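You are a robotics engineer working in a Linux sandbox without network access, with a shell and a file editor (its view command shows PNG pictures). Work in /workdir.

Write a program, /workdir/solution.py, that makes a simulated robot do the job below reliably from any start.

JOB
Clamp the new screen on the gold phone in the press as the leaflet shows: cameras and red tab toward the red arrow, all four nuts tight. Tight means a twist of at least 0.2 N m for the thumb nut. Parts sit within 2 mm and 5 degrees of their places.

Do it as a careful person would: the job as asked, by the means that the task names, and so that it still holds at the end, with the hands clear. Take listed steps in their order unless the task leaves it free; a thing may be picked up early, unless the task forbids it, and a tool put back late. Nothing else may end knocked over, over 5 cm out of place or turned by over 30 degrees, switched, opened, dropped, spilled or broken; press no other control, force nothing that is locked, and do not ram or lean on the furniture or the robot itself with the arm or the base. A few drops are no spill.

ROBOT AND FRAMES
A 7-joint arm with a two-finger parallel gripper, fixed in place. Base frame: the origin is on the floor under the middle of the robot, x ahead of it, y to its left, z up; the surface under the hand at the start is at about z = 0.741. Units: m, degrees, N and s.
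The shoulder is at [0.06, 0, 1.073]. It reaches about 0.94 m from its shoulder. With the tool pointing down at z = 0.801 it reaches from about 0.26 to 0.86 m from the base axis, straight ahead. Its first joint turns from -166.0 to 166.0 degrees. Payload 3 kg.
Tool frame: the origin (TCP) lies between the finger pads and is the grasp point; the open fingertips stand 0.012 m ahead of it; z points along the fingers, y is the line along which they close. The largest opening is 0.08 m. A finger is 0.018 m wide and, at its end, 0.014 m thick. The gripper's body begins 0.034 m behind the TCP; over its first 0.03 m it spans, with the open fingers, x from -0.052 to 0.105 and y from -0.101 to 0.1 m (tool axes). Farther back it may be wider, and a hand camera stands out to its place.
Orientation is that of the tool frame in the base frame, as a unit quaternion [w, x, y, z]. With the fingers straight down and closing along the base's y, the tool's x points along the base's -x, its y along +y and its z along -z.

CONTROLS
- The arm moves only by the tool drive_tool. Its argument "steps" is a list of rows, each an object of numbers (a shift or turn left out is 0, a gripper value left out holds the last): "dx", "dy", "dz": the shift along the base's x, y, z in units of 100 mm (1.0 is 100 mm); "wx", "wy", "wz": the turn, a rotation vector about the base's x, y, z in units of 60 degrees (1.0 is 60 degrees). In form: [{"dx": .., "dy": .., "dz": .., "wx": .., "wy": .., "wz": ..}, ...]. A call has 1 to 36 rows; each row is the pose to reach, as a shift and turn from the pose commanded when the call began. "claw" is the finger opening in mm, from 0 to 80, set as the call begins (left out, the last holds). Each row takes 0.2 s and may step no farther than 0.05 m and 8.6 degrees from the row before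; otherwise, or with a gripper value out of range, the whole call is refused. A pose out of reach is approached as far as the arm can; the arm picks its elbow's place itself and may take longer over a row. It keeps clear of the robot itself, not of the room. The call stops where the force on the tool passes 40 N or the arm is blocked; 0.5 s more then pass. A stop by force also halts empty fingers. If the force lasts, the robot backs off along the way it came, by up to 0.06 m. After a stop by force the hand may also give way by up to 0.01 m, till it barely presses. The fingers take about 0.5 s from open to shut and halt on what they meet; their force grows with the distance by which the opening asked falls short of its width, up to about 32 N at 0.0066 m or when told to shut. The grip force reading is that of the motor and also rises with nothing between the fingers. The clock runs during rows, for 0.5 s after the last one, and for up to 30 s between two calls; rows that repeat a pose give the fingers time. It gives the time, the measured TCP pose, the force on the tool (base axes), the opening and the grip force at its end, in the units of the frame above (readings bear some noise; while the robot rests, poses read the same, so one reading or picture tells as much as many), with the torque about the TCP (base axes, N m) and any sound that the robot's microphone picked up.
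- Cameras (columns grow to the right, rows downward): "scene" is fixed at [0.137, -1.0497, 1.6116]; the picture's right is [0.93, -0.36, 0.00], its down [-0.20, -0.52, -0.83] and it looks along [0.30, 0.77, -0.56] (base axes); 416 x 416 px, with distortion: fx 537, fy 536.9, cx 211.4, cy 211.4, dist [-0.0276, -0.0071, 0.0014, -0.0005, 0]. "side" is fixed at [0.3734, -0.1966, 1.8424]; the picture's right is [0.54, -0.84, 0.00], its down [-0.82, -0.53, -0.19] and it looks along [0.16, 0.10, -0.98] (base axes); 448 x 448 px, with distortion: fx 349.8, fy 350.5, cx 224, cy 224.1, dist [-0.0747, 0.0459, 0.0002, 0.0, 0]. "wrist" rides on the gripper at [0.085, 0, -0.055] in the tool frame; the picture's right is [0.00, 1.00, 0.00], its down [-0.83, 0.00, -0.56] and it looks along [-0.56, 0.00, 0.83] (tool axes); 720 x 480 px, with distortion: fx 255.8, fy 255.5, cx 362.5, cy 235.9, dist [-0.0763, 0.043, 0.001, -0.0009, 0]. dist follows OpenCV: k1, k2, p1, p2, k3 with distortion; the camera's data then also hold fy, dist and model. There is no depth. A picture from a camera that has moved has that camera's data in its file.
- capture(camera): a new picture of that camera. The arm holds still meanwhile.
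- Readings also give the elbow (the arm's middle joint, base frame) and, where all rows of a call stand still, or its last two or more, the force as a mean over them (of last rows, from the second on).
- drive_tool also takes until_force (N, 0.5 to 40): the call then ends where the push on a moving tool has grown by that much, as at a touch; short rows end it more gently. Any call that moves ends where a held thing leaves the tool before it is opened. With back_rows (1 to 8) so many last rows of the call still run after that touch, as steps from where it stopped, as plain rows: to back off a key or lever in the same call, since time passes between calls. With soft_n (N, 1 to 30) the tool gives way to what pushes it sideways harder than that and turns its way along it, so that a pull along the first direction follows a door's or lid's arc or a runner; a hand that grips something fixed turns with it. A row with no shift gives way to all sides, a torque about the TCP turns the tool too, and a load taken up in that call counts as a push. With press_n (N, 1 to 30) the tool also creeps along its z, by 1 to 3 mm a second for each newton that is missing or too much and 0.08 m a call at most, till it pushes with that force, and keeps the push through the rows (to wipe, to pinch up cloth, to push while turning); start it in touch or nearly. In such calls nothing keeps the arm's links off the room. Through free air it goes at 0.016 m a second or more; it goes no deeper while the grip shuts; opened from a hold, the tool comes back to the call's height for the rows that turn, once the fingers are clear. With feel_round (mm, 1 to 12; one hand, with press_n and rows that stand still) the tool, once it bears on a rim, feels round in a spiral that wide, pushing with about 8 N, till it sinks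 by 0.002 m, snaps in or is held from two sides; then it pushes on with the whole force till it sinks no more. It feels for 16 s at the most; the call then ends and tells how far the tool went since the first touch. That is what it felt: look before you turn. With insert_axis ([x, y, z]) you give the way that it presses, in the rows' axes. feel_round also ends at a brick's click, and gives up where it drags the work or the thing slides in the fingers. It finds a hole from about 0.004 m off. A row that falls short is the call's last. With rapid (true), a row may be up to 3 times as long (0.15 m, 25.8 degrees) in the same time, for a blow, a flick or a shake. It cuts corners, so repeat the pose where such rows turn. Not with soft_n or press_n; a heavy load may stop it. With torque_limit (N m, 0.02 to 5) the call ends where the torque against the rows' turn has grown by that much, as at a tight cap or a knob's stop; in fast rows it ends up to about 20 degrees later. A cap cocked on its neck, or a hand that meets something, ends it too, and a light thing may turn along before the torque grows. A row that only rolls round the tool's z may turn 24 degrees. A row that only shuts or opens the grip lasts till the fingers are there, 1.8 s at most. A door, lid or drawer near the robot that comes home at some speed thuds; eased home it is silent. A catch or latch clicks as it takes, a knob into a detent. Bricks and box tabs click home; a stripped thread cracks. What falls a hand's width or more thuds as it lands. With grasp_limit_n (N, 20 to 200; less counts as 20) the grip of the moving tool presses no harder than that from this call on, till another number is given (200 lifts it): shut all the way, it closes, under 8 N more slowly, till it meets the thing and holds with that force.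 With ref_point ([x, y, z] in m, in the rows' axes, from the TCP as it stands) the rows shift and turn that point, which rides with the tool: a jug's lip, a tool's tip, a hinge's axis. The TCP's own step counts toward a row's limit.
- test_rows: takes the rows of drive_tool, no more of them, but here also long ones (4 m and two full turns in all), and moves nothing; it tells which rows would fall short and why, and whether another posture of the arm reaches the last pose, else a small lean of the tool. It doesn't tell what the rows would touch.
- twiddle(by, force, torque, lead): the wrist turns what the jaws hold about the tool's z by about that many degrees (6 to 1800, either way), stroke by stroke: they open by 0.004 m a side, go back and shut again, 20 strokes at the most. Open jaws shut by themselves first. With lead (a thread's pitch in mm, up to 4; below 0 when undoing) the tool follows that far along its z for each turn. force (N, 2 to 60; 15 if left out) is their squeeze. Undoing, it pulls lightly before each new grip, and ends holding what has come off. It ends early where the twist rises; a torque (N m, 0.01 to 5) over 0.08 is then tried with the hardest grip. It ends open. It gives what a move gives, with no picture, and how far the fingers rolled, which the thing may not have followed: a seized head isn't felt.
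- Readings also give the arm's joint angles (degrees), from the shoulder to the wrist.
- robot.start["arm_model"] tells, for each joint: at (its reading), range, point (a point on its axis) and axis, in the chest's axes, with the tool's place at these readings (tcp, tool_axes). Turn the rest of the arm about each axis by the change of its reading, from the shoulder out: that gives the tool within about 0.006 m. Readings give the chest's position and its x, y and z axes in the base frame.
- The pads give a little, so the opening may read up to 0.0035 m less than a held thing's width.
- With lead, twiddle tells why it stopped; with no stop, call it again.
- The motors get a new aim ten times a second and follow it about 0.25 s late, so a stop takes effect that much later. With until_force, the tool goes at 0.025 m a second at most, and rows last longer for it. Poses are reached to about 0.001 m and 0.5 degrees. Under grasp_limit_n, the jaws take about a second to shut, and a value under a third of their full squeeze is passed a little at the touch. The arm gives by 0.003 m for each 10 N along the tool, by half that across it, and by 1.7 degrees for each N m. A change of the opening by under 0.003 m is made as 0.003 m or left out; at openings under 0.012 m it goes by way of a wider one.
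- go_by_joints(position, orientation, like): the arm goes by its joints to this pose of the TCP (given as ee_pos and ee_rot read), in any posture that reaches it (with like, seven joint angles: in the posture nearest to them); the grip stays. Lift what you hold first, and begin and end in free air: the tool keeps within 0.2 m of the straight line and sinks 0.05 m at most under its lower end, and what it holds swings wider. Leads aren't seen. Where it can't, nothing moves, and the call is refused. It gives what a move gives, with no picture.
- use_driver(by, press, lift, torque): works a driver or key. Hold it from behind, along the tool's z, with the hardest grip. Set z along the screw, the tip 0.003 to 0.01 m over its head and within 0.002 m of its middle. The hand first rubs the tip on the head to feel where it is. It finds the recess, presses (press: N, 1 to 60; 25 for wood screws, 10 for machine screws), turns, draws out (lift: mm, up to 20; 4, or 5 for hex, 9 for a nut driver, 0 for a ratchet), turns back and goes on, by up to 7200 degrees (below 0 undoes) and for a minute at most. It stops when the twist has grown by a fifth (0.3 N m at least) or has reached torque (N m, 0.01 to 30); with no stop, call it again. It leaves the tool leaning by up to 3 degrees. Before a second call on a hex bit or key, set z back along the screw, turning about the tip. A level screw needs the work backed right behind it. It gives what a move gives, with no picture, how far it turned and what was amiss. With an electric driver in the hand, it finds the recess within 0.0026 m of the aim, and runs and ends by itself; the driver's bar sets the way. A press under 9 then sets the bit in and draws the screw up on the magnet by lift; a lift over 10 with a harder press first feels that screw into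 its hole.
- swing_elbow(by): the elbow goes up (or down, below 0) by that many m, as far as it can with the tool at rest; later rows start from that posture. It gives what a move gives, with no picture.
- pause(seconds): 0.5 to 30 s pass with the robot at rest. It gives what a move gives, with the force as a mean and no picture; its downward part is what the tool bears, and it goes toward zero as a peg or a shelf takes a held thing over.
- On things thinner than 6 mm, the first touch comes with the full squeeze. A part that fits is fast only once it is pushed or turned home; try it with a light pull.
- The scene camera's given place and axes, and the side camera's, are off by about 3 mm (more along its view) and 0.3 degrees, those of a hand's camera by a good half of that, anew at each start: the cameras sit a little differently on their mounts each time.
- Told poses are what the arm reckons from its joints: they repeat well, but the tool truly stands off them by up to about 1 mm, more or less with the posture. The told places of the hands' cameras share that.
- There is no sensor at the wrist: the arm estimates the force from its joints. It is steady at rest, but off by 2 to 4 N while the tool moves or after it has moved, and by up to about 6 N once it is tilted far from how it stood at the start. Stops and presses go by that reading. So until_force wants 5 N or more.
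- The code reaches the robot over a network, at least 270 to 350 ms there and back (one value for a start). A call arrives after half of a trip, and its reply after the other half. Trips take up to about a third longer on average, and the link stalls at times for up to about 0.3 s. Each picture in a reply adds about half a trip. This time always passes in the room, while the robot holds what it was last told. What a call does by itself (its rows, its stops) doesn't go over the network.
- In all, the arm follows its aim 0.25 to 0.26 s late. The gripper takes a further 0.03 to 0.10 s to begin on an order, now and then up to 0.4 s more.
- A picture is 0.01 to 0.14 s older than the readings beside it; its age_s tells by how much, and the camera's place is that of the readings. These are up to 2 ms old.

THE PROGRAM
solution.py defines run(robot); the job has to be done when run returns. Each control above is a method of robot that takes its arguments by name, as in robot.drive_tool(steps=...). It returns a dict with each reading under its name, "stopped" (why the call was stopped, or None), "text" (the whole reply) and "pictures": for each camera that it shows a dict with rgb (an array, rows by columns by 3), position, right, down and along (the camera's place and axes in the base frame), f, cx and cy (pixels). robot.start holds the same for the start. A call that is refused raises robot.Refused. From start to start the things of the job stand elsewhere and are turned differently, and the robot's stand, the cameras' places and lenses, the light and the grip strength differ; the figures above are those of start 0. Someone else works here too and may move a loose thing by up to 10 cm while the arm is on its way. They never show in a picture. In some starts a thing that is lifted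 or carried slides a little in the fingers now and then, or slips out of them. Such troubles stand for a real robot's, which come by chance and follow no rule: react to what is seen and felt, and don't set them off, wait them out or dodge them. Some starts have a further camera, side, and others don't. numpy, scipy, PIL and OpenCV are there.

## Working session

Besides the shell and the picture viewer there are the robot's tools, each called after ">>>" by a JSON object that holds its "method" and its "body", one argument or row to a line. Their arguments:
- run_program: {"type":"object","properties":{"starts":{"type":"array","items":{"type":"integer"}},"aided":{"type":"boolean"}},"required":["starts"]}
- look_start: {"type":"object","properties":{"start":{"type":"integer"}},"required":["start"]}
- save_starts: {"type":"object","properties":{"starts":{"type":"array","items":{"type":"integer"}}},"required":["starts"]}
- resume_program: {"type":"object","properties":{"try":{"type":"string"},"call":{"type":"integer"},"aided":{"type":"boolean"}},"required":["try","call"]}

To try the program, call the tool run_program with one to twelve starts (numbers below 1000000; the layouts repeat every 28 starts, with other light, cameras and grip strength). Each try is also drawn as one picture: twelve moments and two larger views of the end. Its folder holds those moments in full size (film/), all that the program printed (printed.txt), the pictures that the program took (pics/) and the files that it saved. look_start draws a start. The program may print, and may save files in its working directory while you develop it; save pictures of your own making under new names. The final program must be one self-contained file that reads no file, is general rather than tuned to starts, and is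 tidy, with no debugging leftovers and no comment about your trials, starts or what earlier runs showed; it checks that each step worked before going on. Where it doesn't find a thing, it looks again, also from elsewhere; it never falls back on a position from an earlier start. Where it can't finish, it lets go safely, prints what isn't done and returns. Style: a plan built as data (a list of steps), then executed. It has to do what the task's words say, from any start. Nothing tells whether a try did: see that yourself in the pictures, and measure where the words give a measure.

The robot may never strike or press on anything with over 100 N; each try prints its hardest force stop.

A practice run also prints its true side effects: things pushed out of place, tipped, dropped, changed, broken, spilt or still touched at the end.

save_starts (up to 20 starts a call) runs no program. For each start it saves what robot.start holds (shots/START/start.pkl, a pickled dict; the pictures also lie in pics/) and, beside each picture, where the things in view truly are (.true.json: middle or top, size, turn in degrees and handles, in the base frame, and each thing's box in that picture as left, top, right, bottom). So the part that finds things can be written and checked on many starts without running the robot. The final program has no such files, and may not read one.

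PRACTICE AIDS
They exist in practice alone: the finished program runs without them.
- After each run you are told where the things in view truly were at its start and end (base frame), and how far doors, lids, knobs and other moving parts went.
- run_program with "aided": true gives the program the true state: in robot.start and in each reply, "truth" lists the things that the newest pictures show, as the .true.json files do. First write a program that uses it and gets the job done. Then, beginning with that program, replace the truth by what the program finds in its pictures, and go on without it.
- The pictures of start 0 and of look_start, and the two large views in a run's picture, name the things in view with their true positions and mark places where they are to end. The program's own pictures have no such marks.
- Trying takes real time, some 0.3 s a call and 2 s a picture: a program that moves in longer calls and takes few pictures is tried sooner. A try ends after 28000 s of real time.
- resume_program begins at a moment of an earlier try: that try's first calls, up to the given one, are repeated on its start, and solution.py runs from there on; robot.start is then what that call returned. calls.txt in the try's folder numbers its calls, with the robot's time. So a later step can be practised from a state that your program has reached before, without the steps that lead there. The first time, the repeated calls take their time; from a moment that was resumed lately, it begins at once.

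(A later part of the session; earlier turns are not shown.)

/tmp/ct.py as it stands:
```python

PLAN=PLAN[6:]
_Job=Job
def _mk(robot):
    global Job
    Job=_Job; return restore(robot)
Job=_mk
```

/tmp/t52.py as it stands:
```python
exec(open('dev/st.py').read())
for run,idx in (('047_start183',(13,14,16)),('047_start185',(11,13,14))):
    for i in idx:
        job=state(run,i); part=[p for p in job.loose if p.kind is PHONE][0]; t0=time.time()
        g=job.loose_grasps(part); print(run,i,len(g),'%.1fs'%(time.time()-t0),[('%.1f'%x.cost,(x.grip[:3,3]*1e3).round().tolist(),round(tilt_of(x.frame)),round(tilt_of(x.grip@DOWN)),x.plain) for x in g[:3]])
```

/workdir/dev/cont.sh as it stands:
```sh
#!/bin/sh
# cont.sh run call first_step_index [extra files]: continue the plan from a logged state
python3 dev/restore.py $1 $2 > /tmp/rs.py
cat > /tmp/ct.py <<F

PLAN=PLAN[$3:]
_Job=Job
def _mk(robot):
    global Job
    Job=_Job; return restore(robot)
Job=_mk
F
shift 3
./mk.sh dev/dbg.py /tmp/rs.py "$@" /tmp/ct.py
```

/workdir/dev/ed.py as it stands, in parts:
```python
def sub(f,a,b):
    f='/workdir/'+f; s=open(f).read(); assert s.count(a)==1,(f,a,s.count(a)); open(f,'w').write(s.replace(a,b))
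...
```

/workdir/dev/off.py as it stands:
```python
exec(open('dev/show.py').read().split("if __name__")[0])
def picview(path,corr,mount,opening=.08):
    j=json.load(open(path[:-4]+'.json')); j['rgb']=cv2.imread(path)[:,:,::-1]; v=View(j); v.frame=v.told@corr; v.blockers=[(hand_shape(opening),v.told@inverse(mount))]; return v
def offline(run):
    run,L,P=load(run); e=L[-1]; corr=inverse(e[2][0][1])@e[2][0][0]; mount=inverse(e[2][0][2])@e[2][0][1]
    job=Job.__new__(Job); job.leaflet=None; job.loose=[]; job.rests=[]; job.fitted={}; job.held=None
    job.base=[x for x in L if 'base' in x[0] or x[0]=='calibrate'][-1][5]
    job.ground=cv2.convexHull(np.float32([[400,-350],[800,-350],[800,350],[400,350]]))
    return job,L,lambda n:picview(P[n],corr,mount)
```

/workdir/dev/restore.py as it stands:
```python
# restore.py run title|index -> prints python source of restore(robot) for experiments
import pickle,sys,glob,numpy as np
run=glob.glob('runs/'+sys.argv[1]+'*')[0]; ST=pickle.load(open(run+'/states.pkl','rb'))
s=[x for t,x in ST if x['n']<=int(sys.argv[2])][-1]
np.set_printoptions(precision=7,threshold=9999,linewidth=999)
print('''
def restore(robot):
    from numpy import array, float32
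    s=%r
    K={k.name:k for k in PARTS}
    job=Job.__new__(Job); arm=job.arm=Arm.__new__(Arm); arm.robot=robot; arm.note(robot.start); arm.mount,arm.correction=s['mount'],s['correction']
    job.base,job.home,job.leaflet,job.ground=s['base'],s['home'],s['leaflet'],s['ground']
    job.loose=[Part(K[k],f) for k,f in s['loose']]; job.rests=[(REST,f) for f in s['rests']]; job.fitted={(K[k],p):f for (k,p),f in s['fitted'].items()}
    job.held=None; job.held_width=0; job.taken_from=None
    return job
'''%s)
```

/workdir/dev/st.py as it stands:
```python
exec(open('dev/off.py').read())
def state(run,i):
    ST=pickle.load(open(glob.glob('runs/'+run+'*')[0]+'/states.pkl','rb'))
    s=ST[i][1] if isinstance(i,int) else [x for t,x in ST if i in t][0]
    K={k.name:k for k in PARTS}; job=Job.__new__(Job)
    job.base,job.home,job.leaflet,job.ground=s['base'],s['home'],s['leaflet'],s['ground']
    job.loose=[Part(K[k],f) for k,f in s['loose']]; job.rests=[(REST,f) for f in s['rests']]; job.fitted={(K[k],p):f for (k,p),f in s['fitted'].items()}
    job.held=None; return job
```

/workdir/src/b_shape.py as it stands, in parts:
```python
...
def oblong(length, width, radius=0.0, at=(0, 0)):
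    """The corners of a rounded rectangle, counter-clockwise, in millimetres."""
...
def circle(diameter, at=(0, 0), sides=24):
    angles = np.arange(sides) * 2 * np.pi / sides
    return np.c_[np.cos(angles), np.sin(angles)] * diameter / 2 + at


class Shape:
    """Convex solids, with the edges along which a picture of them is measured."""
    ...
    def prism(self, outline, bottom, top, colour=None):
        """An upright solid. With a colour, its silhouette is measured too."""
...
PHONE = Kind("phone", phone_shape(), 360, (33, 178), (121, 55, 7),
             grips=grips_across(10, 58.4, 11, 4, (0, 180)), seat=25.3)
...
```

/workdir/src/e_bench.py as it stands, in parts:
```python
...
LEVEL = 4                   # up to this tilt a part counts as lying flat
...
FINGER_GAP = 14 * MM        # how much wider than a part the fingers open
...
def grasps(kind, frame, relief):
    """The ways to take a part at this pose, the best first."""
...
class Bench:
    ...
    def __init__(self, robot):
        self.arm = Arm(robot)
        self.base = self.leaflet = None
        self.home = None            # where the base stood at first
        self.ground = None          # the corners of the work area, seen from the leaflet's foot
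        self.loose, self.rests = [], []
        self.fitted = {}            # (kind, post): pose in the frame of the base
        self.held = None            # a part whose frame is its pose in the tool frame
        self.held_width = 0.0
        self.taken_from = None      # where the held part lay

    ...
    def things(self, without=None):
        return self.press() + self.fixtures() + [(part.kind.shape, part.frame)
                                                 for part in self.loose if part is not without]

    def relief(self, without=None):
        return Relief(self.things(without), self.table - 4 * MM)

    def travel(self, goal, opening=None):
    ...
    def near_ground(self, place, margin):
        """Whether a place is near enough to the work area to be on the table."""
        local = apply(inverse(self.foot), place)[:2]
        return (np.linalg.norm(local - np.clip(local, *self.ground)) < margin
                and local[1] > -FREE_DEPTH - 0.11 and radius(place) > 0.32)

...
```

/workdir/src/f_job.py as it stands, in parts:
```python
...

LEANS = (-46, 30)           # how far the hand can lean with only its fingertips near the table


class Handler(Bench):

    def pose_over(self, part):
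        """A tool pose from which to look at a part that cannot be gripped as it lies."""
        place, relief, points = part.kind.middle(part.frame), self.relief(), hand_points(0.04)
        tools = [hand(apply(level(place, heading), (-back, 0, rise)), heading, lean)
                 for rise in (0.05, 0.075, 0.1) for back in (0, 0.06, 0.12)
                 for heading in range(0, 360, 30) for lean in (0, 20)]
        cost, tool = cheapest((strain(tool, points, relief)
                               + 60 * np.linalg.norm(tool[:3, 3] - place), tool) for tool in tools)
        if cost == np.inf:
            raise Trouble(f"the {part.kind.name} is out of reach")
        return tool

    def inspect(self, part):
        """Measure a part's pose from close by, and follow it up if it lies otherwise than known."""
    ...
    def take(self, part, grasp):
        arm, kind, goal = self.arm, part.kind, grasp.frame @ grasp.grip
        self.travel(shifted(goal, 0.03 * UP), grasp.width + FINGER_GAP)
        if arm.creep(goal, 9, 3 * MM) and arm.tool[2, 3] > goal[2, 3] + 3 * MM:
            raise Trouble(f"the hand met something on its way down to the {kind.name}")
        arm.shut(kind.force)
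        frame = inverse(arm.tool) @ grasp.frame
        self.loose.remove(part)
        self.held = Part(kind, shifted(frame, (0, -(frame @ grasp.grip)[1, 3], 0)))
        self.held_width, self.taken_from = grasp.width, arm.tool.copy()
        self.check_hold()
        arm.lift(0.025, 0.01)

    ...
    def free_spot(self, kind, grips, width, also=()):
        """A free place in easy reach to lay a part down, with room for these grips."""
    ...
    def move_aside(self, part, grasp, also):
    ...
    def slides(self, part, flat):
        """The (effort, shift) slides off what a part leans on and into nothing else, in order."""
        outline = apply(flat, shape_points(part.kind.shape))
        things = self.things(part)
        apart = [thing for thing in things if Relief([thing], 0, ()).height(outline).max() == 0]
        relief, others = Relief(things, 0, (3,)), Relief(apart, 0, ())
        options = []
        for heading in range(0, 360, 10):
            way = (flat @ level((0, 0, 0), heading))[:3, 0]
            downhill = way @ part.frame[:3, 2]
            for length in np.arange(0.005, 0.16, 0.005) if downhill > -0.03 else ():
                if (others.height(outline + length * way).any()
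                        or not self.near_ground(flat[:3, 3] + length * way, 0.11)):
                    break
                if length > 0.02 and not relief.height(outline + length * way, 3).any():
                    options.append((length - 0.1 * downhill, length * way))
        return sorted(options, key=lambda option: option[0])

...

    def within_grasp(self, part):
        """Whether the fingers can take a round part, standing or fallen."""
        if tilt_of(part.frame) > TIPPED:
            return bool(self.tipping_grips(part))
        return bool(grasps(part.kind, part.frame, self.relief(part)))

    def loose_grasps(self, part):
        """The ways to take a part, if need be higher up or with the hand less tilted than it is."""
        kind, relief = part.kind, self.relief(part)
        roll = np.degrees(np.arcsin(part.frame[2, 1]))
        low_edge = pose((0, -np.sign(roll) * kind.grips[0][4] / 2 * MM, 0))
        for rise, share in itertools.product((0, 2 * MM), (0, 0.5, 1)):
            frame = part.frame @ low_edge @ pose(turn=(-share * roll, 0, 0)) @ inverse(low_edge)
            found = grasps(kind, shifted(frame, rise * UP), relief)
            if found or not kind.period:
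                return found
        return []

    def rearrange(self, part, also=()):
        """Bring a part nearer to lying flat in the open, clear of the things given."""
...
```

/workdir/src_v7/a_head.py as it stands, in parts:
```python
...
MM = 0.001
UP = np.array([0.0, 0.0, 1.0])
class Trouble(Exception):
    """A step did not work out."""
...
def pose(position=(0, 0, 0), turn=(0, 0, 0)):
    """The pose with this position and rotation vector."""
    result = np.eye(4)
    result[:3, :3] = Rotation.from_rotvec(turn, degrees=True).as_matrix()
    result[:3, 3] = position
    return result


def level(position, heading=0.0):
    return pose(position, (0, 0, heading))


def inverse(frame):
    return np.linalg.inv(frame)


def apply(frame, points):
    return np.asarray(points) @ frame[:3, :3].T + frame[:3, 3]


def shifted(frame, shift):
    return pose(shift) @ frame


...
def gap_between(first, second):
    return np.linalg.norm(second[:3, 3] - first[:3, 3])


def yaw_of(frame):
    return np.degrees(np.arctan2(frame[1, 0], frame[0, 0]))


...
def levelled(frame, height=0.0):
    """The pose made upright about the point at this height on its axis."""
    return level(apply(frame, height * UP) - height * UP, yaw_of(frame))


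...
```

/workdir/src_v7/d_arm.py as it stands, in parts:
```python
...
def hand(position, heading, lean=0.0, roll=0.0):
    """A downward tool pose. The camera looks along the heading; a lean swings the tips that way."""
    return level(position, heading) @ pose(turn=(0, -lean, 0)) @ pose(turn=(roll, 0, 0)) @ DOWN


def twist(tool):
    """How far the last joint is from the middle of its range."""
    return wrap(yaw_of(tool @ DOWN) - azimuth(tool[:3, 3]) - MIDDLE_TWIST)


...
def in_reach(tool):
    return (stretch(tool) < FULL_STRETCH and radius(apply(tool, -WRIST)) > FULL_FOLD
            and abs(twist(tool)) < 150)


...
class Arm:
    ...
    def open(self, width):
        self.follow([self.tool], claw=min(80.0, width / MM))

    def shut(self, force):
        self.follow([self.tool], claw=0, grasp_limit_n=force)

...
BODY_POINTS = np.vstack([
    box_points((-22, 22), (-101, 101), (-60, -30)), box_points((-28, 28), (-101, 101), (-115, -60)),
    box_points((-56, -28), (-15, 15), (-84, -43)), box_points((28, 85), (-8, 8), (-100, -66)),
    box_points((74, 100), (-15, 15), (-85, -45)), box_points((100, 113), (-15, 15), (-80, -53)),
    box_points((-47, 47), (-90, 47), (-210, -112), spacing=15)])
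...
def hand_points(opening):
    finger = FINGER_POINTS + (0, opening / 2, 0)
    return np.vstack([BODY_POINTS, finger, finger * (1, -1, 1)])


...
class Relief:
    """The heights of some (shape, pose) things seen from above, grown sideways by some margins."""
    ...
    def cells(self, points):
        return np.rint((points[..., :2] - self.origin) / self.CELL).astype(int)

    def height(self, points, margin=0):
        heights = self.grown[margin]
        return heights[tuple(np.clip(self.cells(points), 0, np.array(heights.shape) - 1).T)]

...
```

```bash
cd /workdir && cat > /tmp/t53.py <<'E'
exec(open('dev/st.py').read())
ims=[]
for run,idx in (('047_start183',(14,)),('047_start185',(11,14))):
    for i in idx:
        job=state(run,i); part=[p for p in job.loose if p.kind is PHONE][0]; relief=job.relief(part)
        print(run,i,'table',job.table,[(p.kind.name,(p.frame[:3,3]*1e3).round().tolist()) for p in job.loose if gap_between(p.frame,part.frame)<.14])
        fr=levelled(part.frame); fr[2,3]=max(job.table,part.frame[2,3]-.007)
        for x in (-44,-22,0,22,44):
          for h in (0,180):
            tool=fr@hand(np.array([x,0,10])*MM,h); pts=apply(tool,hand_points(.0584+FINGER_GAP)); bad=pts[:,2]<relief.height(pts,3)
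            print(x,h,in_reach(tool),round(twist(tool)),bad.sum(),bad[:len(BODY_POINTS)].sum(),(apply(inverse(fr),pts[bad]).mean(0)*1e3).round() if bad.any() else '')
        H=relief.grown[0]; c=relief.cells(part.frame[:3,3]); im=np.clip((H-job.table)*4000+40,0,255).astype(np.uint8); im=cv2.cvtColor(im,cv2.COLOR_GRAY2BGR)
        cv2.polylines(im,[relief.cells(apply(part.frame,np.c_[oblong(124,58)*MM,np.zeros(4)]))[:,::-1].astype(np.int32).copy()],True,(0,0,255))
        im=cv2.copyMakeBorder(im,80,80,80,80,0); ims.append(cv2.resize(im[c[0]:c[0]+160,c[1]:c[1]+160][::-1,::-1],None,fx=2.5,fy=2.5,interpolation=0))
cv2.imwrite('view/lean2.png',np.hstack(ims))
E
python3 /tmp/t53.py
```

```text
047_start183 14 table 0.7415513366154106 [('phone', [356.0, 576.0, 750.0]), ('buffer', [427.0, 492.0, 742.0])]
-44 0 False -159 139 0 [-44. -44.   6.]
-44 180 True 21 139 0 [-44. -44.   6.]
-22 0 False -157 139 0 [-22. -44.   6.]
-22 180 True 23 139 0 [-22. -44.   6.]
0 0 False -156 152 0 [  1. -36.   6.]
0 180 True 24 152 0 [  1. -36.   6.]
22 0 False -154 124 26 [24. 26. 17.]
22 180 True 26 124 26 [24. 26. 17.]
44 0 False -152 104 19 [44. 56. 22.]
44 180 True 28 104 19 [44. 56. 22.]
047_start185 11 table 0.7404188775093519 [('phone', [554.0, -232.0, 740.0]), ('screen', [647.0, -247.0, 754.0]), ('buffer', [475.0, -305.0, 740.0]), ('buffer', [603.0, -151.0, 740.0])]
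-44 0 True -115 139 0 [-44. -44.   6.]
-44 180 True 65 139 0 [-44. -44.   6.]
-22 0 True -113 139 0 [-22. -44.   6.]
-22 180 True 67 139 0 [-22. -44.   6.]
0 0 True -111 150 0 [  1. -37.   7.]
0 180 True 69 171 21 [ 13. -33.  14.]
22 0 True -109 175 0 [21. 17.  7.]
22 180 True 71 187 12 [26. 16. 11.]
44 0 True -107 160 12 [48. 41. 12.]
44 180 True 73 155 7 [46. 42. 10.]
047_start185 14 table 0.7404188775093519 [('phone', [529.0, -221.0, 740.0]), ('buffer', [604.0, -152.0, 740.0]), ('buffer', [475.0, -306.0, 740.0]), ('screen', [642.0, -248.0, 757.0])]
-44 0 True -120 65 0 [-43. -39.   6.]
-44 180 True 60 65 0 [-43. -39.   6.]
-22 0 True -117 95 0 [-21. -41.   6.]
-22 180 True 63 95 0 [-21. -41.   6.]
0 0 True -115 135 0 [  0. -44.   6.]
0 180 True 65 135 0 [  0. -44.   6.]
22 0 True -113 96 0 [ 19. -40.   6.]
22 180 True 67 96 0 [ 19. -40.   6.]
44 0 True -110 22 0 [42. 54. 11.]
44 180 True 70 22 0 [42. 54. 11.]
```

View /workdir/view/lean2.png

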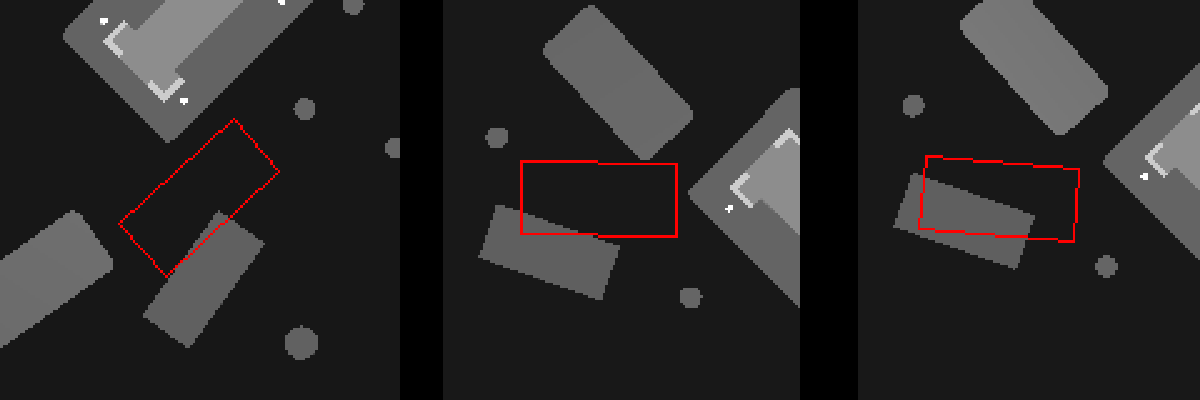

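```bash
cd /workdir && cat > /tmp/e3.py <<'E'
exec(open('dev/ed.py').read())
sub('src/f_job.py','''        for rise, share in itertools.product((0, 2 * MM), (0, 0.5, 1)):
            frame = part.frame @ low_edge @ pose(turn=(-share * roll, 0, 0)) @ inverse(low_edge)
            found = grasps(kind, shifted(frame, rise * UP), relief)
''','''        for rise, share in itertools.product(range(0, min(kind.patch[2], 7), 2), (0, 0.5, 1)):
            frame = part.frame @ low_edge @ pose(turn=(-share * roll, 0, 0)) @ inverse(low_edge)
            found = grasps(kind, frame @ pose(rise * MM * UP), relief)
''')
sub('src/f_job.py','''        options = []
        for heading in range(0, 360, 10):
''','''        overlap, options = np.mean(relief.height(outline) > 0), []
        for heading in range(0, 360, 10):
''')
sub('src/f_job.py','''                if (others.height(outline + length * way).any()
                        or not self.near_ground(flat[:3, 3] + length * way, 0.11)):
                    break
                if length > 0.02 and not relief.height(outline + length * way, 3).any():
''','''                moved = outline + length * way
                if (others.height(moved).any() or np.mean(relief.height(moved) > 0) > overlap + 0.04
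                        or not self.near_ground(flat[:3, 3] + length * way, 0.11)):
                    break
                if length > 0.02 and not relief.height(moved, 3).any():
''')
sub('src/f_job.py','''        if cost == np.inf:
            raise Trouble(f"the hand cannot get at the {kind.name}")
''','''        if cost == np.inf:
            return self.move_neighbour(part)
''')
sub('src/f_job.py','''    def within_grasp(self, part):''','''    def move_neighbour(self, part):
        """Take the nearest other part away from one that is shut in."""
        near = [other for other in self.loose if 0 < gap_between(other.frame, part.frame) < 0.125]
        for other in sorted(near, key=lambda other: gap_between(other.frame, part.frame)):
            if self.loose_grasps(other):
                self.inspect(other)
                for grasp in self.loose_grasps(other):
                    return self.move_aside(other, grasp, [(WORKING_ROOM, levelled(part.frame))])
        raise Trouble(f"the hand cannot get at the {part.kind.name}")

    def within_grasp(self, part):''')
sub('src/f_job.py','''near the table

''','''near the table
WORKING_ROOM = Shape().prism(circle(200), 0, 10)

''')
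E
python3 /tmp/e3.py; awk 'length>100' src/*.py; ./mk.sh; python3 /tmp/t52.py; cat > /tmp/t54.py <<'E'
exec(open('dev/st.py').read())
for run,idx in (('047_start183',(13,14,16)),('047_start185',(11,14))):
    for i in idx:
        job=state(run,i); part=[p for p in job.loose if p.kind is PHONE][0]; t0=time.time()
        flat = level([*part.frame[:2, 3], job.table], yaw_of(part.frame))
        print(run,i,[(round(e,3),(s*1e3).round().tolist()) for e,s in job.slides(part,flat)[:3]])
        for o in job.loose:
            if 0<gap_between(o.frame,part.frame)<.125:
                g=job.loose_grasps(o)
                try: print('  ',o.kind.name,len(g),g and (job.free_spot(o.kind,[g[0].grip],g[0].width,[(WORKING_ROOM,levelled(part.frame))])[:3,3]*1e3).round())
                except Trouble as t: print('  ',t)
E
python3 /tmp/t54.py
```

```text
047_start183 13 9 0.8s [('2.1', [-11.0, 0.0, 10.0], 12, 0, np.False_), ('3.5', [-11.0, 0.0, 11.0], 12, 8, np.False_), ('3.5', [-11.0, 0.0, 11.0], 12, 8, np.False_)]
047_start183 14 31 0.9s [('2.1', [-11.0, 0.0, 10.0], 15, 0, np.False_), ('2.6', [-22.0, 0.0, 10.0], 15, 0, np.False_), ('3.5', [-11.0, 0.0, 11.0], 15, 8, np.False_)]
047_start183 16 35 0.8s [('2.1', [-11.0, 0.0, 10.0], 14, 0, np.False_), ('2.6', [-22.0, 0.0, 10.0], 14, 0, np.False_), ('3.5', [-11.0, 0.0, 11.0], 14, 8, np.False_)]
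047_start185 11 0 1.4s []
047_start185 13 2 1.2s [('12.3', [33.0, 0.0, 13.0], 0, 32, np.False_), ('13.6', [33.0, 0.0, 13.0], 0, 40, np.False_)]
047_start185 14 0 1.7s []
047_start183 13 []
   buffer 259 [447. 438. 742.]
047_start183 14 []
   buffer 258 [447. 438. 742.]
047_start183 16 []
   buffer 251 [447. 439. 742.]
047_start185 11 []
   screen 65 [ 381. -315.  740.]
   buffer 286 [ 424. -357.  740.]
   buffer 350 [ 424. -357.  740.]
047_start185 14 [(np.float64(0.145), [38.0, 140.0, 0.0]), (np.float64(0.15), [39.0, 145.0, 0.0]), (np.float64(0.155), [40.0, 150.0, 0.0])]
   buffer 532 [ 424. -357.  740.]
   buffer 248 [ 424. -357.  740.]
   screen 65 [ 381. -315.  740.]
```

```bash
cd /workdir && cat > /tmp/e4.py <<'E'
exec(open('dev/ed.py').read())
sub('src/f_job.py','''                for grasp in self.loose_grasps(other):
                    return self.move_aside(other, grasp, [(WORKING_ROOM, levelled(part.frame))])
''','''                return self.rearrange(other, [(WORKING_ROOM, levelled(part.frame))])
''')
E
python3 /tmp/e4.py; echo 'PLAN=PLAN[:9]' > /tmp/cut.py; dev/cont.sh 047_start183 208 7 /tmp/cut.py
```

```text
(no output)
```

>>> {"method": "resume_program", "body": {
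  "try": "047_start183",
  "call": 208
}}

```text
start 183: the program ran to its end; ended at 908 s after 205 calls; force stops 0; side effects: none; picture: runs/048_start183/film.png
truly, at the start (base frame, m): press base middle [0.504, 0.598, 0.78], turned -45.0 degrees; phone mould middle [0.33, 0.822, 0.755], turned 121.0 degrees; opened gold phone middle [0.29, 0.573, 0.76], turned -36.0 degrees; new screen middle [0.288, 0.709, 0.757], turned -54.0 degrees; pressure pad middle [0.548, 0.269, 0.747], turned 150.0 degrees; pressure plate middle [0.7, 0.432, 0.755], turned -135.0 degrees; rubber buffer middle [0.395, 0.418, 0.75], turned 55.0 degrees; rubber buffer middle [0.509, 0.453, 0.75], turned -18.0 degrees; rubber buffer middle [0.446, 0.755, 0.75], turned 87.0 degrees; rubber buffer middle [0.547, 0.158, 0.748], turned -176.0 degrees; thumb nut middle [0.756, 0.265, 0.747], turned 155.0 degrees; thumb nut middle [0.546, 0.393, 0.749], turned -40.0 degrees; thumb nut middle [0.239, 0.494, 0.747], turned -16.0 degrees; thumb nut middle [0.603, 0.503, 0.749], turned 42.0 degrees; phone rest middle [0.29, 0.573, 0.749], turned -36.0 degrees
truly, at the end (base frame, m): press base middle [0.504, 0.581, 0.78], turned -45.0 degrees; phone mould middle [0.504, 0.581, 0.77], turned 135.0 degrees; opened gold phone middle [0.504, 0.582, 0.771], turned -45.0 degrees; new screen middle [0.504, 0.582, 0.776], turned -45.0 degrees; pressure pad middle [0.548, 0.269, 0.747], turned 150.0 degrees; pressure plate middle [0.7, 0.432, 0.755], turned -135.0 degrees; rubber buffer middle [0.395, 0.418, 0.75], turned 55.0 degrees; rubber buffer middle [0.51, 0.453, 0.75], turned -19.0 degrees; rubber buffer middle [0.446, 0.437, 0.75], turned 6.0 degrees; rubber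 buffer middle [0.547, 0.158, 0.748], turned -176.0 degrees; thumb nut middle [0.756, 0.265, 0.747], turned 155.0 degrees; thumb nut middle [0.546, 0.393, 0.749], turned -40.0 degrees; thumb nut middle [0.239, 0.494, 0.747], turned -16.0 degrees; thumb nut middle [0.603, 0.503, 0.749], turned 42.0 degrees; leaflet middle [0.642, 0.763, 0.873], turned -45.0 degrees; phone rest middle [0.29, 0.573, 0.749], turned -36.0 degrees
Dragged phone [354.0, 577.6, 747.1] y-47.3 t17.0
Trouble with the step 'lay the phone in the mould, cameras toward the arrow': the hand met something on its way down to the phone.
Trouble with the step 'lay the phone in the mould, cameras toward the arrow': the hand met something on its way down to the phone.
Trouble with the step 'lay the phone in the mould, cameras toward the arrow': the hand met something on its way down to the phone.
Trouble with the step 'lay the phone in the mould, cameras toward the arrow': the hand met something on its way down to the phone.
The screen is clamped on the phone, and all four nuts are tight. | last: == #183 t873 cpu221 lay the screen on the phone, red tab toward the arrow  grip 26.9
```

```bash
cd /workdir && grep -v "^      #.*measure_base" runs/048_start183/debug.txt | cut -c1-170 | head -90
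```

```text
== #0 t436 cpu1 lay the phone in the mould, cameras toward the arrow
      #1 swing_elbow t438 z1001.9 F[1.1, -1.4, 0.4] op79.4 |   0 None [33.9, 8.0]
      #6 p2 measure 0.65 n309 d[-2.1, -1.0, -1.5] r[-5.3, 1.7, 0.8]
    seen [354.0, 577.6, 747.1] y-47.3 t17.0 []
      #11 swing_elbow t459 z822.0 F[0.5, -1.2, -0.1] op31.6 |   0 None [21.4, -75.5]
      #14 p4 measure 0.98 n181 d[0.5, 0.1, 0.4] r[-0.6, 0.2, 0.0]
    seen [426.0, 491.8, 741.6] y179.4 t0.0 []
    took buffer cost 0.8 grip [0.0, 0.0, 15.5] tilt 0 twist 36 r 0.612 op 15.7
      #23 drive_tool t481 z758.1 F[0.0, -1.8, 1.2] op15.4 | stopped in row 12: the force on the tool changed by as much as was asked; t 
Dragged phone [354.0, 577.6, 747.1] y-47.3 t17.0
      #30 p6 measure 0.94 n442 d[1.6, 0.1, 2.5] r[2.1, -1.2, -0.7]
    seen [355.7, 577.0, 749.5] y-47.6 t14.9 []
      #34 drive_tool t502 z767.5 F[0.6, -0.6, 0.2] op72.6 | stopped in row 9: the force on the tool changed by as much as was asked; th 
Trouble with the step 'lay the phone in the mould, cameras toward the arrow': the hand met something on its way down to the phone.
    base [505.1, 581.5, 741.6] y-44.9 t0.0 short -0.2
      #43 swing_elbow t519 z1001.6 F[0.7, -2.2, 0.1] op79.4 |   0 None [23.1, -10.3]
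    parts [('pad', '[548.9, 269.0, 741.6] y150.6 t0.0'), ('phone', '[356.5, 577.0, 748.6] y-47.5 t11.9'), ('screen', '[289.2, 709.1, 756.2] y-54.4 t0.1'), ('plate', '[701
== #53 t534 cpu58 lay the phone in the mould, cameras toward the arrow
      #58 p16 measure 0.94 n443 d[-0.6, -0.9, 0.6] r[-3.1, 0.2, -0.1]
    seen [355.5, 576.9, 749.4] y-47.7 t15.0 []
      #62 drive_tool t580 z767.2 F[0.5, -1.0, -0.1] op72.6 | stopped in row 9: the force on the tool changed by as much as was asked; th 
Trouble with the step 'lay the phone in the mould, cameras toward the arrow': the hand met something on its way down to the phone.
    base [505.0, 581.4, 741.6] y-44.9 t0.0 short -0.4
      #71 swing_elbow t597 z1000.8 F[0.8, -0.9, 0.1] op79.7 |   0 None [25.1, -11.4]
    parts [('pad', '[548.8, 269.0, 741.6] y150.5 t0.0'), ('phone', '[356.4, 576.6, 748.4] y-47.7 t11.0'), ('screen', '[288.9, 708.8, 756.5] y-54.7 t0.6'), ('plate', '[701
== #81 t611 cpu114 lay the phone in the mould, cameras toward the arrow
      #86 p26 measure 0.93 n436 d[-0.6, -0.6, 1.1] r[-4.1, 0.4, 0.1]
    seen [355.7, 576.7, 749.6] y-47.7 t15.0 []
      #90 drive_tool t658 z767.6 F[0.6, -1.5, 1.5] op72.6 | stopped in row 10: the force on the tool changed by as much as was asked; t 
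Trouble with the step 'lay the phone in the mould, cameras toward the arrow': the hand met something on its way down to the phone.
      #93 swing_elbow t663 z866.7 F[-0.7, -1.4, -0.4] op79.4 |   0 None [24.2, -62.2]
    base [505.3, 581.2, 741.6] y-44.9 t0.0 short -0.4
    parts [('pad', '[548.9, 269.2, 741.6] y150.6 t0.0'), ('phone', '[356.7, 576.6, 748.5] y-47.7 t11.6'), ('screen', '[289.4, 709.2, 755.7] y-54.6 t0.4'), ('buffer', '[44
== #109 t689 cpu159 lay the phone in the mould, cameras toward the arrow
      #110 swing_elbow t721 z1001.7 F[0.1, -1.4, 0.2] op79.4 |   0 None [31.6, 7.6]
      #115 p36 measure 0.94 n445 d[-0.7, -0.8, 1.0] r[-3.5, 0.4, 0.1]
    seen [355.7, 576.7, 749.6] y-47.7 t15.1 []
      #119 drive_tool t738 z767.2 F[0.7, -1.4, 2.0] op72.4 | stopped in row 9: the force on the tool changed by as much as was asked; th 
Trouble with the step 'lay the phone in the mould, cameras toward the arrow': the hand met something on its way down to the phone.
      #122 swing_elbow t743 z867.1 F[1.7, -1.0, -0.1] op79.9 |   0 None [11.3, -68.7]
    base [505.1, 581.4, 741.6] y-44.9 t0.0 short -0.3
    parts [('pad', '[548.9, 268.8, 741.6] y150.5 t0.0'), ('phone', '[356.6, 576.7, 748.4] y-47.7 t11.4'), ('screen', '[289.1, 709.1, 756.0] y-54.7 t0.6'), ('buffer', '[55
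== #138 t769 cpu213 lay the phone in the mould, cameras toward the arrow
      #143 p46 measure 0.94 n443 d[-0.8, -0.5, 0.8] r[-3.3, 0.5, 0.2]
    seen [355.8, 577.0, 749.3] y-47.6 t14.7 []
    took phone cost 2.6 grip [-22.0, 0.0, 10.0] tilt 0 twist 23 r 0.661 op 57.2
      #154 drive_tool t830 z758.7 F[-0.4, -2.6, 0.5] op57.2 | stopped in row 11: the force on the tool changed by as much as was asked; t 
      #160 p48 measure 0.97 n566 d[0.1, 0.4, -1.1] r[0.8, 1.2, 0.3]
    seen [318.9, 422.6, 740.4] y-91.0 t0.0 []
    took phone cost 1.2 grip [0.0, 0.0, 10.0] tilt 0 twist -14 r 0.495 op 57.5
      #168 p49 measure_held 0.92 n245 d[-0.8, 0.1, 0.4] r[1.0, 1.1, 0.2]
      #170 p50 measure_held 0.92 n244 d[0.0, 0.0, 0.1] r[0.0, -0.0, -0.0]
      #172 drive_tool t860 z792.2 F[0.3, -1.9, -1.0] op57.5 | stopped in row 6: the force on the tool changed by as much as was asked; th 
      #173 p51 measure_held 0.91 n243 d[0.0, -0.0, 0.1] r[-0.0, -0.1, 0.0]
      offset 0.9 over 13.6 turn 0.2
      #175 p52 measure_held 0.91 n242 d[-0.0, 0.0, -0.0] r[0.1, -0.0, -0.0]
      #177 p53 measure_held 0.91 n243 d[0.0, 0.0, -0.0] r[0.0, -0.0, -0.0]
      #179 drive_tool t869 z778.5 F[-0.5, -2.1, 0.4] op57.5 | stopped in row 13: the force on the tool changed by as much as was asked; t 
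      #180 p54 measure_held 0.89 n219 d[0.0, 0.0, 0.1] r[-0.2, 0.2, -0.0]
      offset 0.6 over -0.1 turn 0.3
      #183 p55 put_in 0.94 n251 d[-0.0, 0.8, 0.0] r[0.1, 0.3, 0.1]
      offset 0.8 over 0.0 turn 0.3
      offset 0.8 over 0.0 turn 0.3
== #183 t873 cpu221 lay the screen on the phone, red tab toward the arrow
      #189 p57 measure 0.93 n312 d[-0.5, 0.0, 0.2] r[-0.8, 0.6, 0.3]
    seen [288.9, 709.6, 756.1] y-54.4 t0.0 []
    took screen cost 2.5 grip [0.0, 0.0, 12.1] tilt 8 twist 9 r 0.746 op 57.0
      #197 p58 measure_held 0.97 n96 d[-0.6, 0.1, 0.1] r[0.3, 0.0, 0.1]
      #199 p59 measure_held 0.97 n97 d[0.1, -0.0, -0.0] r[0.2, 0.1, 0.0]
      #201 drive_tool t904 z789.3 F[0.3, -1.3, 1.2] op57.0 | stopped in row 11: the force on the tool changed by as much as was asked; t 
      #202 p60 measure_held 0.85 n76 d[1.8, 0.0, 0.5] r[0.1, 2.2, 0.0]
      offset 1.5 over 2.6 turn 1.9
      #205 p61 put_in 0.86 n125 d[0.4, 0.0, 0.2] r[-0.0, -0.2, -0.2]
      offset 0.4 over 0.2 turn 0.2
      offset 0.4 over 0.2 turn 0.2
The screen is clamped on the phone, and all four nuts are tight.
```

```bash
cd /workdir && for d in runs/03[3-9]* runs/04[0-6]*; do cat $d/printed.txt 2>/dev/null | grep "^Trouble" | sed "s/Trouble with the step '\([a-z]* [a-z]* [a-z]*\)[^']*': /\1: /" | cut -c1-90 | sed "s|^|$(basename $d) |"; done | grep -v injected | cut -d' ' -f2- | sort | uniq -c | sort -rn | head -40; ls runs | wc -l
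```

```text
      9 screw a nut: the arm was stopped (stopped in row 4: the held thing left the tool; the comm
      5 screw a nut: the thread does not take the nut.
      5 put a buffer: the buffer is nowhere to be seen.
      4 set the mould: the hand cannot get at the mould.
      3 set the mould: there is nothing to bear the mould.
      3 set the mould: the mould is not where it was.
      3 screw a nut: the nut is not in the fingers.
      2 slide the plate: the plate is not where it was.
      2 slide the plate: the plate is not in the fingers.
      2 screw a nut: the arm was stopped (stopped in row 3: the held thing left the tool; the comm
      2 screw a nut: the arm was stopped (stopped in row 11: the held thing left the tool; the com
      2 put a buffer: the buffer does not sit in its place.
      2 put a buffer: the arm was stopped (stopped in row 5: the held thing left the tool; the com
      2 lay the pad: the pad is not in the fingers.
      1 slide the plate: the arm was stopped (stopped in row 3: the held thing left the tool; the 
      1 set the mould: the hand met something on its way down to the mould.
      1 set the mould: the arm was stopped (stopped in row 7: the held thing left the tool; the co
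      1 set the mould: the arm was stopped (stopped in row 5: the held thing left the tool; the co
      1 set the mould: the arm was stopped (stopped in row 4: the held thing left the tool; the co
      1 screw a nut: the nut is not on its post.
      1 screw a nut: the nut does not sit right in the fingers.
      1 screw a nut: the arm was stopped (stopped in row 7: the held thing left the tool; the comm
      1 put a buffer: the buffer is not where it was.
      1 put a buffer: the arm was stopped (stopped in row 4: the held thing left the tool; the com
      1 lay the screen: the screen is nowhere to be seen.
      1 lay the screen: the arm was stopped (stopped in row 9: the held thing left the tool; the c
      1 lay the pad: the pad is not where it was.
135
```

```bash
cd /workdir && cat > /tmp/e5.py <<'E'
exec(open('dev/ed.py').read())
sub('src/f_job.py','''        kind, relief = part.kind, self.relief(part)
        roll = np.degrees(np.arcsin(part.frame[2, 1]))
''','''        kind, roll = part.kind, np.degrees(np.arcsin(part.frame[2, 1]))
        relief = self.relief(part, 4 * MM if abs(roll) < LEVEL else MM)
''')
sub('src/f_job.py','(0, 0.5, 1)):\n            frame = part.frame @ low_edge @ pose(turn=(-share * roll, 0, 0))','(0, 1, 2, 4)):\n            frame = part.frame @ low_edge @ pose(turn=(-ease * roll / 4, 0, 0))')
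sub('src/f_job.py','for rise, share in itertools.product(range(0, min','for rise, ease in itertools.product(range(0, min')
sub('src/e_bench.py','''    def relief(self, without=None):
        return Relief(self.things(without), self.table - 4 * MM)
''','''    def relief(self, without=None, give=4 * MM):
        """What the hand has to keep clear of. It may aim a little under the table's top."""
        return Relief(self.things(without) + self.snags, self.table - give)
''')
sub('src/e_bench.py','''        self.loose, self.rests = [], []
''','''        self.loose, self.rests = [], []
        self.snags = []             # where the fingertips have met something unseen
''')
sub('src/f_job.py','''            raise Trouble(f"the hand met something on its way down to the {kind.name}")
        arm.shut(kind.force)
''','''            self.snags += [(SNAG, arm.tool @ pose((0, side * (arm.opening / 2 + 8 * MM), 0)))
                           for side in (1, -1)]
            raise Trouble(f"the hand met something on its way down to the {kind.name}")
        self.snags = []
        arm.shut(kind.force)
''')
sub('src/f_job.py','''WORKING_ROOM = Shape().prism(circle(200), 0, 10)
''','''WORKING_ROOM = Shape().prism(circle(200), 0, 10)
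SNAG = Shape().prism(oblong(8, 6), 9, 14)       # at a fingertip, in the tool's axes
''')
sub('dev/st.py','job.held=None;','job.held=None; job.snags=[];')
sub('dev/restore.py','job.held=None;','job.held=None; job.snags=[];')
sub('dev/off.py','job.held=None','job.held=None; job.snags=[]')
E
python3 /tmp/e5.py; awk 'length>100' src/*.py; ./mk.sh; python3 /tmp/t52.py; grep -n "def loose_grasps" -A 14 src/f_job.py
```

```text
047_start183 13 35 2.6s [('2.1', [-11.0, 0.0, 10.0], 12, 0, np.False_), ('2.6', [-22.0, 0.0, 10.0], 12, 0, np.False_), ('3.5', [-11.0, 0.0, 11.0], 12, 8, np.False_)]
047_start183 14 35 2.5s [('2.1', [-11.0, 0.0, 10.0], 12, 0, np.False_), ('2.6', [-22.0, 0.0, 10.0], 12, 0, np.False_), ('3.5', [-11.0, 0.0, 11.0], 12, 8, np.False_)]
047_start183 16 35 2.3s [('2.1', [-11.0, 0.0, 10.0], 11, 0, np.False_), ('2.6', [-22.0, 0.0, 10.0], 11, 0, np.False_), ('3.5', [-11.0, 0.0, 11.0], 11, 8, np.False_)]
047_start185 11 0 3.1s []
047_start185 13 2 2.5s [('12.3', [33.0, 0.0, 13.0], 0, 32, np.False_), ('13.6', [33.0, 0.0, 13.0], 0, 40, np.False_)]
047_start185 14 0 2.8s []
259:    def loose_grasps(self, part):
260-        """The ways to take a part, if need be higher up or with the hand less tilted than it is."""
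261-        kind, roll = part.kind, np.degrees(np.arcsin(part.frame[2, 1]))
262-        relief = self.relief(part, 4 * MM if abs(roll) < LEVEL else MM)
263-        low_edge = pose((0, -np.sign(roll) * kind.grips[0][4] / 2 * MM, 0))
264-        for rise, ease in itertools.product(range(0, min(kind.patch[2], 7), 2), (0, 1, 2, 4)):
265-            frame = part.frame @ low_edge @ pose(turn=(-ease * roll / 4, 0, 0)) @ inverse(low_edge)
266-            found = grasps(kind, frame @ pose(rise * MM * UP), relief)
267-            if found or not kind.period:
268-                return found
269-        return []
270-
271-    def rearrange(self, part, also=()):
272-        """Bring a part nearer to lying flat in the open, clear of the things given."""
273-        options = self.loose_grasps(part)
```

```bash
cd /workdir && python3 - <<'E'
exec(open('dev/ed.py').read())
sub('src/f_job.py','''        for rise, ease in itertools.product(range(0, min(kind.patch[2], 7), 2), (0, 1, 2, 4)):
            frame = part.frame @ low_edge @ pose(turn=(-ease * roll / 4, 0, 0)) @ inverse(low_edge)
''','''        rises = range(0, min(kind.patch[2], 7), 2)
        for rise, share in itertools.product(rises, (0, 0.25, 0.5, 1)):
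            frame = part.frame @ low_edge @ pose(turn=(-share * roll, 0, 0)) @ inverse(low_edge)
''')
E
echo 'PLAN=PLAN[:8]' > /tmp/cut.py; dev/cont.sh 047_start183 208 7 /tmp/cut.py
```

```text
(no output)
```

>>> {"method": "resume_program", "body": {
  "try": "047_start183",
  "call": 208
}}

```text
start 183: the program ran to its end; ended at 672 s after 101 calls; force stops 0; side effects: none; picture: runs/049_start183/film.png
truly, at the start (base frame, m): press base middle [0.504, 0.598, 0.78], turned -45.0 degrees; phone mould middle [0.33, 0.822, 0.755], turned 121.0 degrees; opened gold phone middle [0.29, 0.573, 0.76], turned -36.0 degrees; new screen middle [0.288, 0.709, 0.757], turned -54.0 degrees; pressure pad middle [0.548, 0.269, 0.747], turned 150.0 degrees; pressure plate middle [0.7, 0.432, 0.755], turned -135.0 degrees; rubber buffer middle [0.395, 0.418, 0.75], turned 55.0 degrees; rubber buffer middle [0.509, 0.453, 0.75], turned -18.0 degrees; rubber buffer middle [0.446, 0.755, 0.75], turned 87.0 degrees; rubber buffer middle [0.547, 0.158, 0.748], turned -176.0 degrees; thumb nut middle [0.756, 0.265, 0.747], turned 155.0 degrees; thumb nut middle [0.546, 0.393, 0.749], turned -40.0 degrees; thumb nut middle [0.239, 0.494, 0.747], turned -16.0 degrees; thumb nut middle [0.603, 0.503, 0.749], turned 42.0 degrees; phone rest middle [0.29, 0.573, 0.749], turned -36.0 degrees
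truly, at the end (base frame, m): press base middle [0.504, 0.581, 0.78], turned -45.0 degrees; phone mould middle [0.504, 0.581, 0.77], turned 135.0 degrees; opened gold phone middle [0.505, 0.581, 0.771], turned -45.0 degrees; new screen middle [0.288, 0.709, 0.757], turned -54.0 degrees; pressure pad middle [0.548, 0.269, 0.747], turned 150.0 degrees; pressure plate middle [0.7, 0.432, 0.755], turned -135.0 degrees; rubber buffer middle [0.395, 0.418, 0.75], turned 55.0 degrees; rubber buffer middle [0.51, 0.453, 0.75], turned -19.0 degrees; rubber buffer middle [0.426, 0.491, 0.75], turned 60.0 degrees; rubber buffer middle [0.547, 0.158, 0.748], turned -176.0 degrees; thumb nut middle [0.756, 0.265, 0.747], turned 155.0 degrees; thumb nut middle [0.546, 0.393, 0.749], turned -40.0 degrees; thumb nut middle [0.239, 0.494, 0.747], turned -16.0 degrees; thumb nut middle [0.603, 0.503, 0.749], turned 42.0 degrees; leaflet middle [0.642, 0.763, 0.873], turned -45.0 degrees; phone rest middle [0.29, 0.573, 0.749], turned -36.0 degrees
Trouble with the step 'lay the phone in the mould, cameras toward the arrow': the arm was stopped (stopped in row 4: the held thing left the tool; the
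Trouble with the step 'lay the phone in the mould, cameras toward the arrow': the arm was stopped (stopped in row 4: the held thing left the tool; the
The screen is clamped on the phone, and all four nuts are tight. | last: == #61 t570 cpu110 lay the phone in the mould, cameras toward the arrow  grip 26.5
```

```bash
cd /workdir && grep -v "^      #.*measure_base" runs/049_start183/debug.txt | cut -c1-150 | head -30; echo 'PLAN=PLAN[:9]' > /tmp/cut.py; dev/cont.sh 047_start185 146 7 /tmp/cut.py
```

```text
== #0 t436 cpu0 lay the phone in the mould, cameras toward the arrow
      #1 swing_elbow t438 z1001.4 F[1.1, -1.4, 0.4] op79.4 |   0 None [33.9, 8.0]
      #6 p2 measure 0.96 n450 d[-0.6, -0.6, 0.7] r[-3.1, 0.6, 0.2]
    seen [355.6, 577.0, 749.2] y-47.6 t14.7 []
      #12 drive_tool t457 z787.9 F[1.6, -1.3, -0.4] op5.9 | stopped in row 4: the held thing left the tool; the commanded pose is now t 
Trouble with the step 'lay the phone in the mould, cameras toward the arrow': the arm was stopped (stopped in row 4: the held thing left the tool; the
      #15 swing_elbow t462 z887.8 F[0.6, -1.4, -0.2] op20.0 |   0 None [12.6, -67.5]
    base [505.2, 581.2, 741.6] y-44.9 t0.0 short -0.4
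    parts [('phone', '[356.4, 575.2, 748.3] y-47.2 t11.8'), ('screen', '[289.3, 709.6, 755.4] y-54.6 t0.5'), ('buffer', '[396.4, 418.6, 741.6] y142.6 
== #31 t487 cpu63 lay the phone in the mould, cameras toward the arrow
      #36 p12 measure 0.94 n445 d[-0.7, -1.1, 1.0] r[-3.6, 0.5, 0.2]
    seen [355.2, 575.2, 749.6] y-47.1 t15.4 []
    took phone cost 2.1 grip [-11.0, 0.0, 10.0] tilt 0 twist 24 r 0.653 op 57.5
      #43 drive_tool t540 z834.2 F[0.8, -0.2, -0.4] op0.0 | stopped in row 4: the held thing left the tool; the commanded pose is now t 
Trouble with the step 'lay the phone in the mould, cameras toward the arrow': the arm was stopped (stopped in row 4: the held thing left the tool; the
    base [504.9, 581.3, 741.6] y-44.9 t0.0 short -0.6
    parts [('pad', '[548.8, 268.8, 741.6] y150.7 t0.0'), ('phone', '[349.1, 575.4, 749.5] y-44.2 t13.6'), ('screen', '[289.3, 709.0, 756.1] y-54.6 t0.
== #61 t570 cpu110 lay the phone in the mould, cameras toward the arrow
      #62 swing_elbow t601 z1001.4 F[0.9, -0.8, 0.6] op79.9 |   0 None [32.6, 7.7]
      #67 p22 measure 0.96 n446 d[-0.9, -0.5, 0.5] r[-3.1, 0.6, 0.3]
    seen [348.3, 575.8, 750.1] y-44.2 t16.7 []
    took phone cost 1.7 grip [-11.0, 0.0, 10.0] tilt 0 twist 26 r 0.651 op 57.5
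      #76 swing_elbow t627 z835.0 F[0.9, -1.6, -0.6] op57.5 |   0 None [14.4, -68.5]
      #79 drive_tool t635 z757.8 F[-0.1, -1.0, 0.3] op57.5 | stopped in row 9: the force on the tool changed by as much as was asked; th 
      #85 p24 measure 0.97 n567 d[-0.5, 0.1, -0.9] r[0.1, 1.9, -0.2]
    seen [435.8, 345.1, 740.7] y-137.7 t0.0 []
      #87 drive_tool t649 z753.0 F[-1.0, -1.9, 1.6] op72.4 | stopped in row 10: the force on the tool changed by as much as was asked; t 
    took phone cost 0.8 grip [0.0, 0.0, 10.0] tilt 0 twist -45 r 0.510 op 57.5
      #93 p25 measure_held 0.90 n219 d[0.1, 0.1, 0.8] r[0.0, 1.8, 0.1]
      #95 p26 measure_held 0.91 n220 d[0.0, 0.0, 0.0] r[0.1, -0.1, -0.0]
```

>>> {"method": "resume_program", "body": {
  "try": "047_start185",
  "call": 146
}}

```text
start 185: the program ran to its end; ended at 985 s after 231 calls; force stops 3, the hardest at 40 N; side effects: none; picture: runs/050_start185/film.png
truly, at the start (base frame, m): press base middle [0.539, -0.409, 0.78], turned 45.0 degrees; phone mould middle [0.845, -0.284, 0.755], turned -166.0 degrees; opened gold phone middle [0.511, -0.192, 0.759], turned -109.0 degrees; new screen middle [0.645, -0.246, 0.757], turned -140.0 degrees; pressure pad middle [0.357, -0.634, 0.747], turned 32.0 degrees; pressure plate middle [0.418, -0.768, 0.755], turned 38.0 degrees; rubber buffer middle [0.263, -0.432, 0.748], turned 2.0 degrees; rubber buffer middle [0.605, -0.151, 0.75], turned -135.0 degrees; rubber buffer middle [0.475, -0.305, 0.75], turned 8.0 degrees; rubber buffer middle [0.36, -0.532, 0.75], turned -99.0 degrees; thumb nut middle [0.323, -0.481, 0.749], turned 48.0 degrees; thumb nut middle [0.365, -0.401, 0.749], turned -64.0 degrees; thumb nut middle [0.448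, -0.526, 0.749], turned 10.0 degrees; thumb nut middle [0.256, -0.507, 0.749], turned -4.0 degrees
truly, at the end (base frame, m): press base middle [0.539, -0.409, 0.78], turned 45.0 degrees; phone mould middle [0.539, -0.409, 0.77], turned -134.0 degrees; opened gold phone middle [0.421, -0.15, 0.744], turned 68.0 degrees; new screen middle [0.359, -0.294, 0.741], turned -164.0 degrees; pressure pad middle [0.357, -0.634, 0.747], turned 32.0 degrees; pressure plate middle [0.418, -0.768, 0.755], turned 38.0 degrees; rubber buffer middle [0.263, -0.432, 0.748], turned 2.0 degrees; rubber buffer middle [0.424, -0.357, 0.75], turned 180.0 degrees; rubber buffer middle [0.475, -0.305, 0.75], turned 8.0 degrees; rubber buffer middle [0.36, -0.532, 0.75], turned -99.0 degrees; thumb nut middle [0.323, -0.481, 0.749], turned 48.0 degrees; thumb nut middle [0.365, -0.401, 0.749], turned -64.0 degrees; thumb nut middle [0.448, -0.526, 0.749], turned 10.0 degrees; thumb nut middle [0.256, -0.507, 0.749], turned -4.0 degrees; phone rest middle [0.528, -0.137, 0.747], turned -99.0 degrees; screen rest middle [0.647, -0.246, 0.749], turned -140.0 degrees
Dragged phone [555.3, -230.8, 740.4] y-91.2 t0.0
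Dragged phone [553.8, -231.2, 743.6] y-91.4 t0.0
Dragged phone [583.7, -84.0, 740.4] y-91.3 t0.0
Trouble with the step 'lay the phone in the mould, cameras toward the arrow': the hand met something on its way down to the phone.
Dragged phone [600.2, -120.7, 740.4] y-84.5 t0.0
Trouble with the step 'lay the phone in the mould, cameras toward the arrow': the hand met something on its way down to the phone.
Trouble with the step 'lay the phone in the mould, cameras toward the arrow': the hand met something on its way down to the phone.
Trouble with the step 'lay the phone in the mould, cameras toward the arrow': the hand met something on its way down to the phone.
Trouble with the step 'lay the phone in the mould, cameras toward the arrow': the hand met something on its way down to the phone.
Not done: lay the phone in the mould, cameras toward the arrow; lay the screen on the phone, red tab toward the arrow. | last: == #209 t917 cpu550 lay the phone in the mould, cameras toward the arrow  grip 35.2
```

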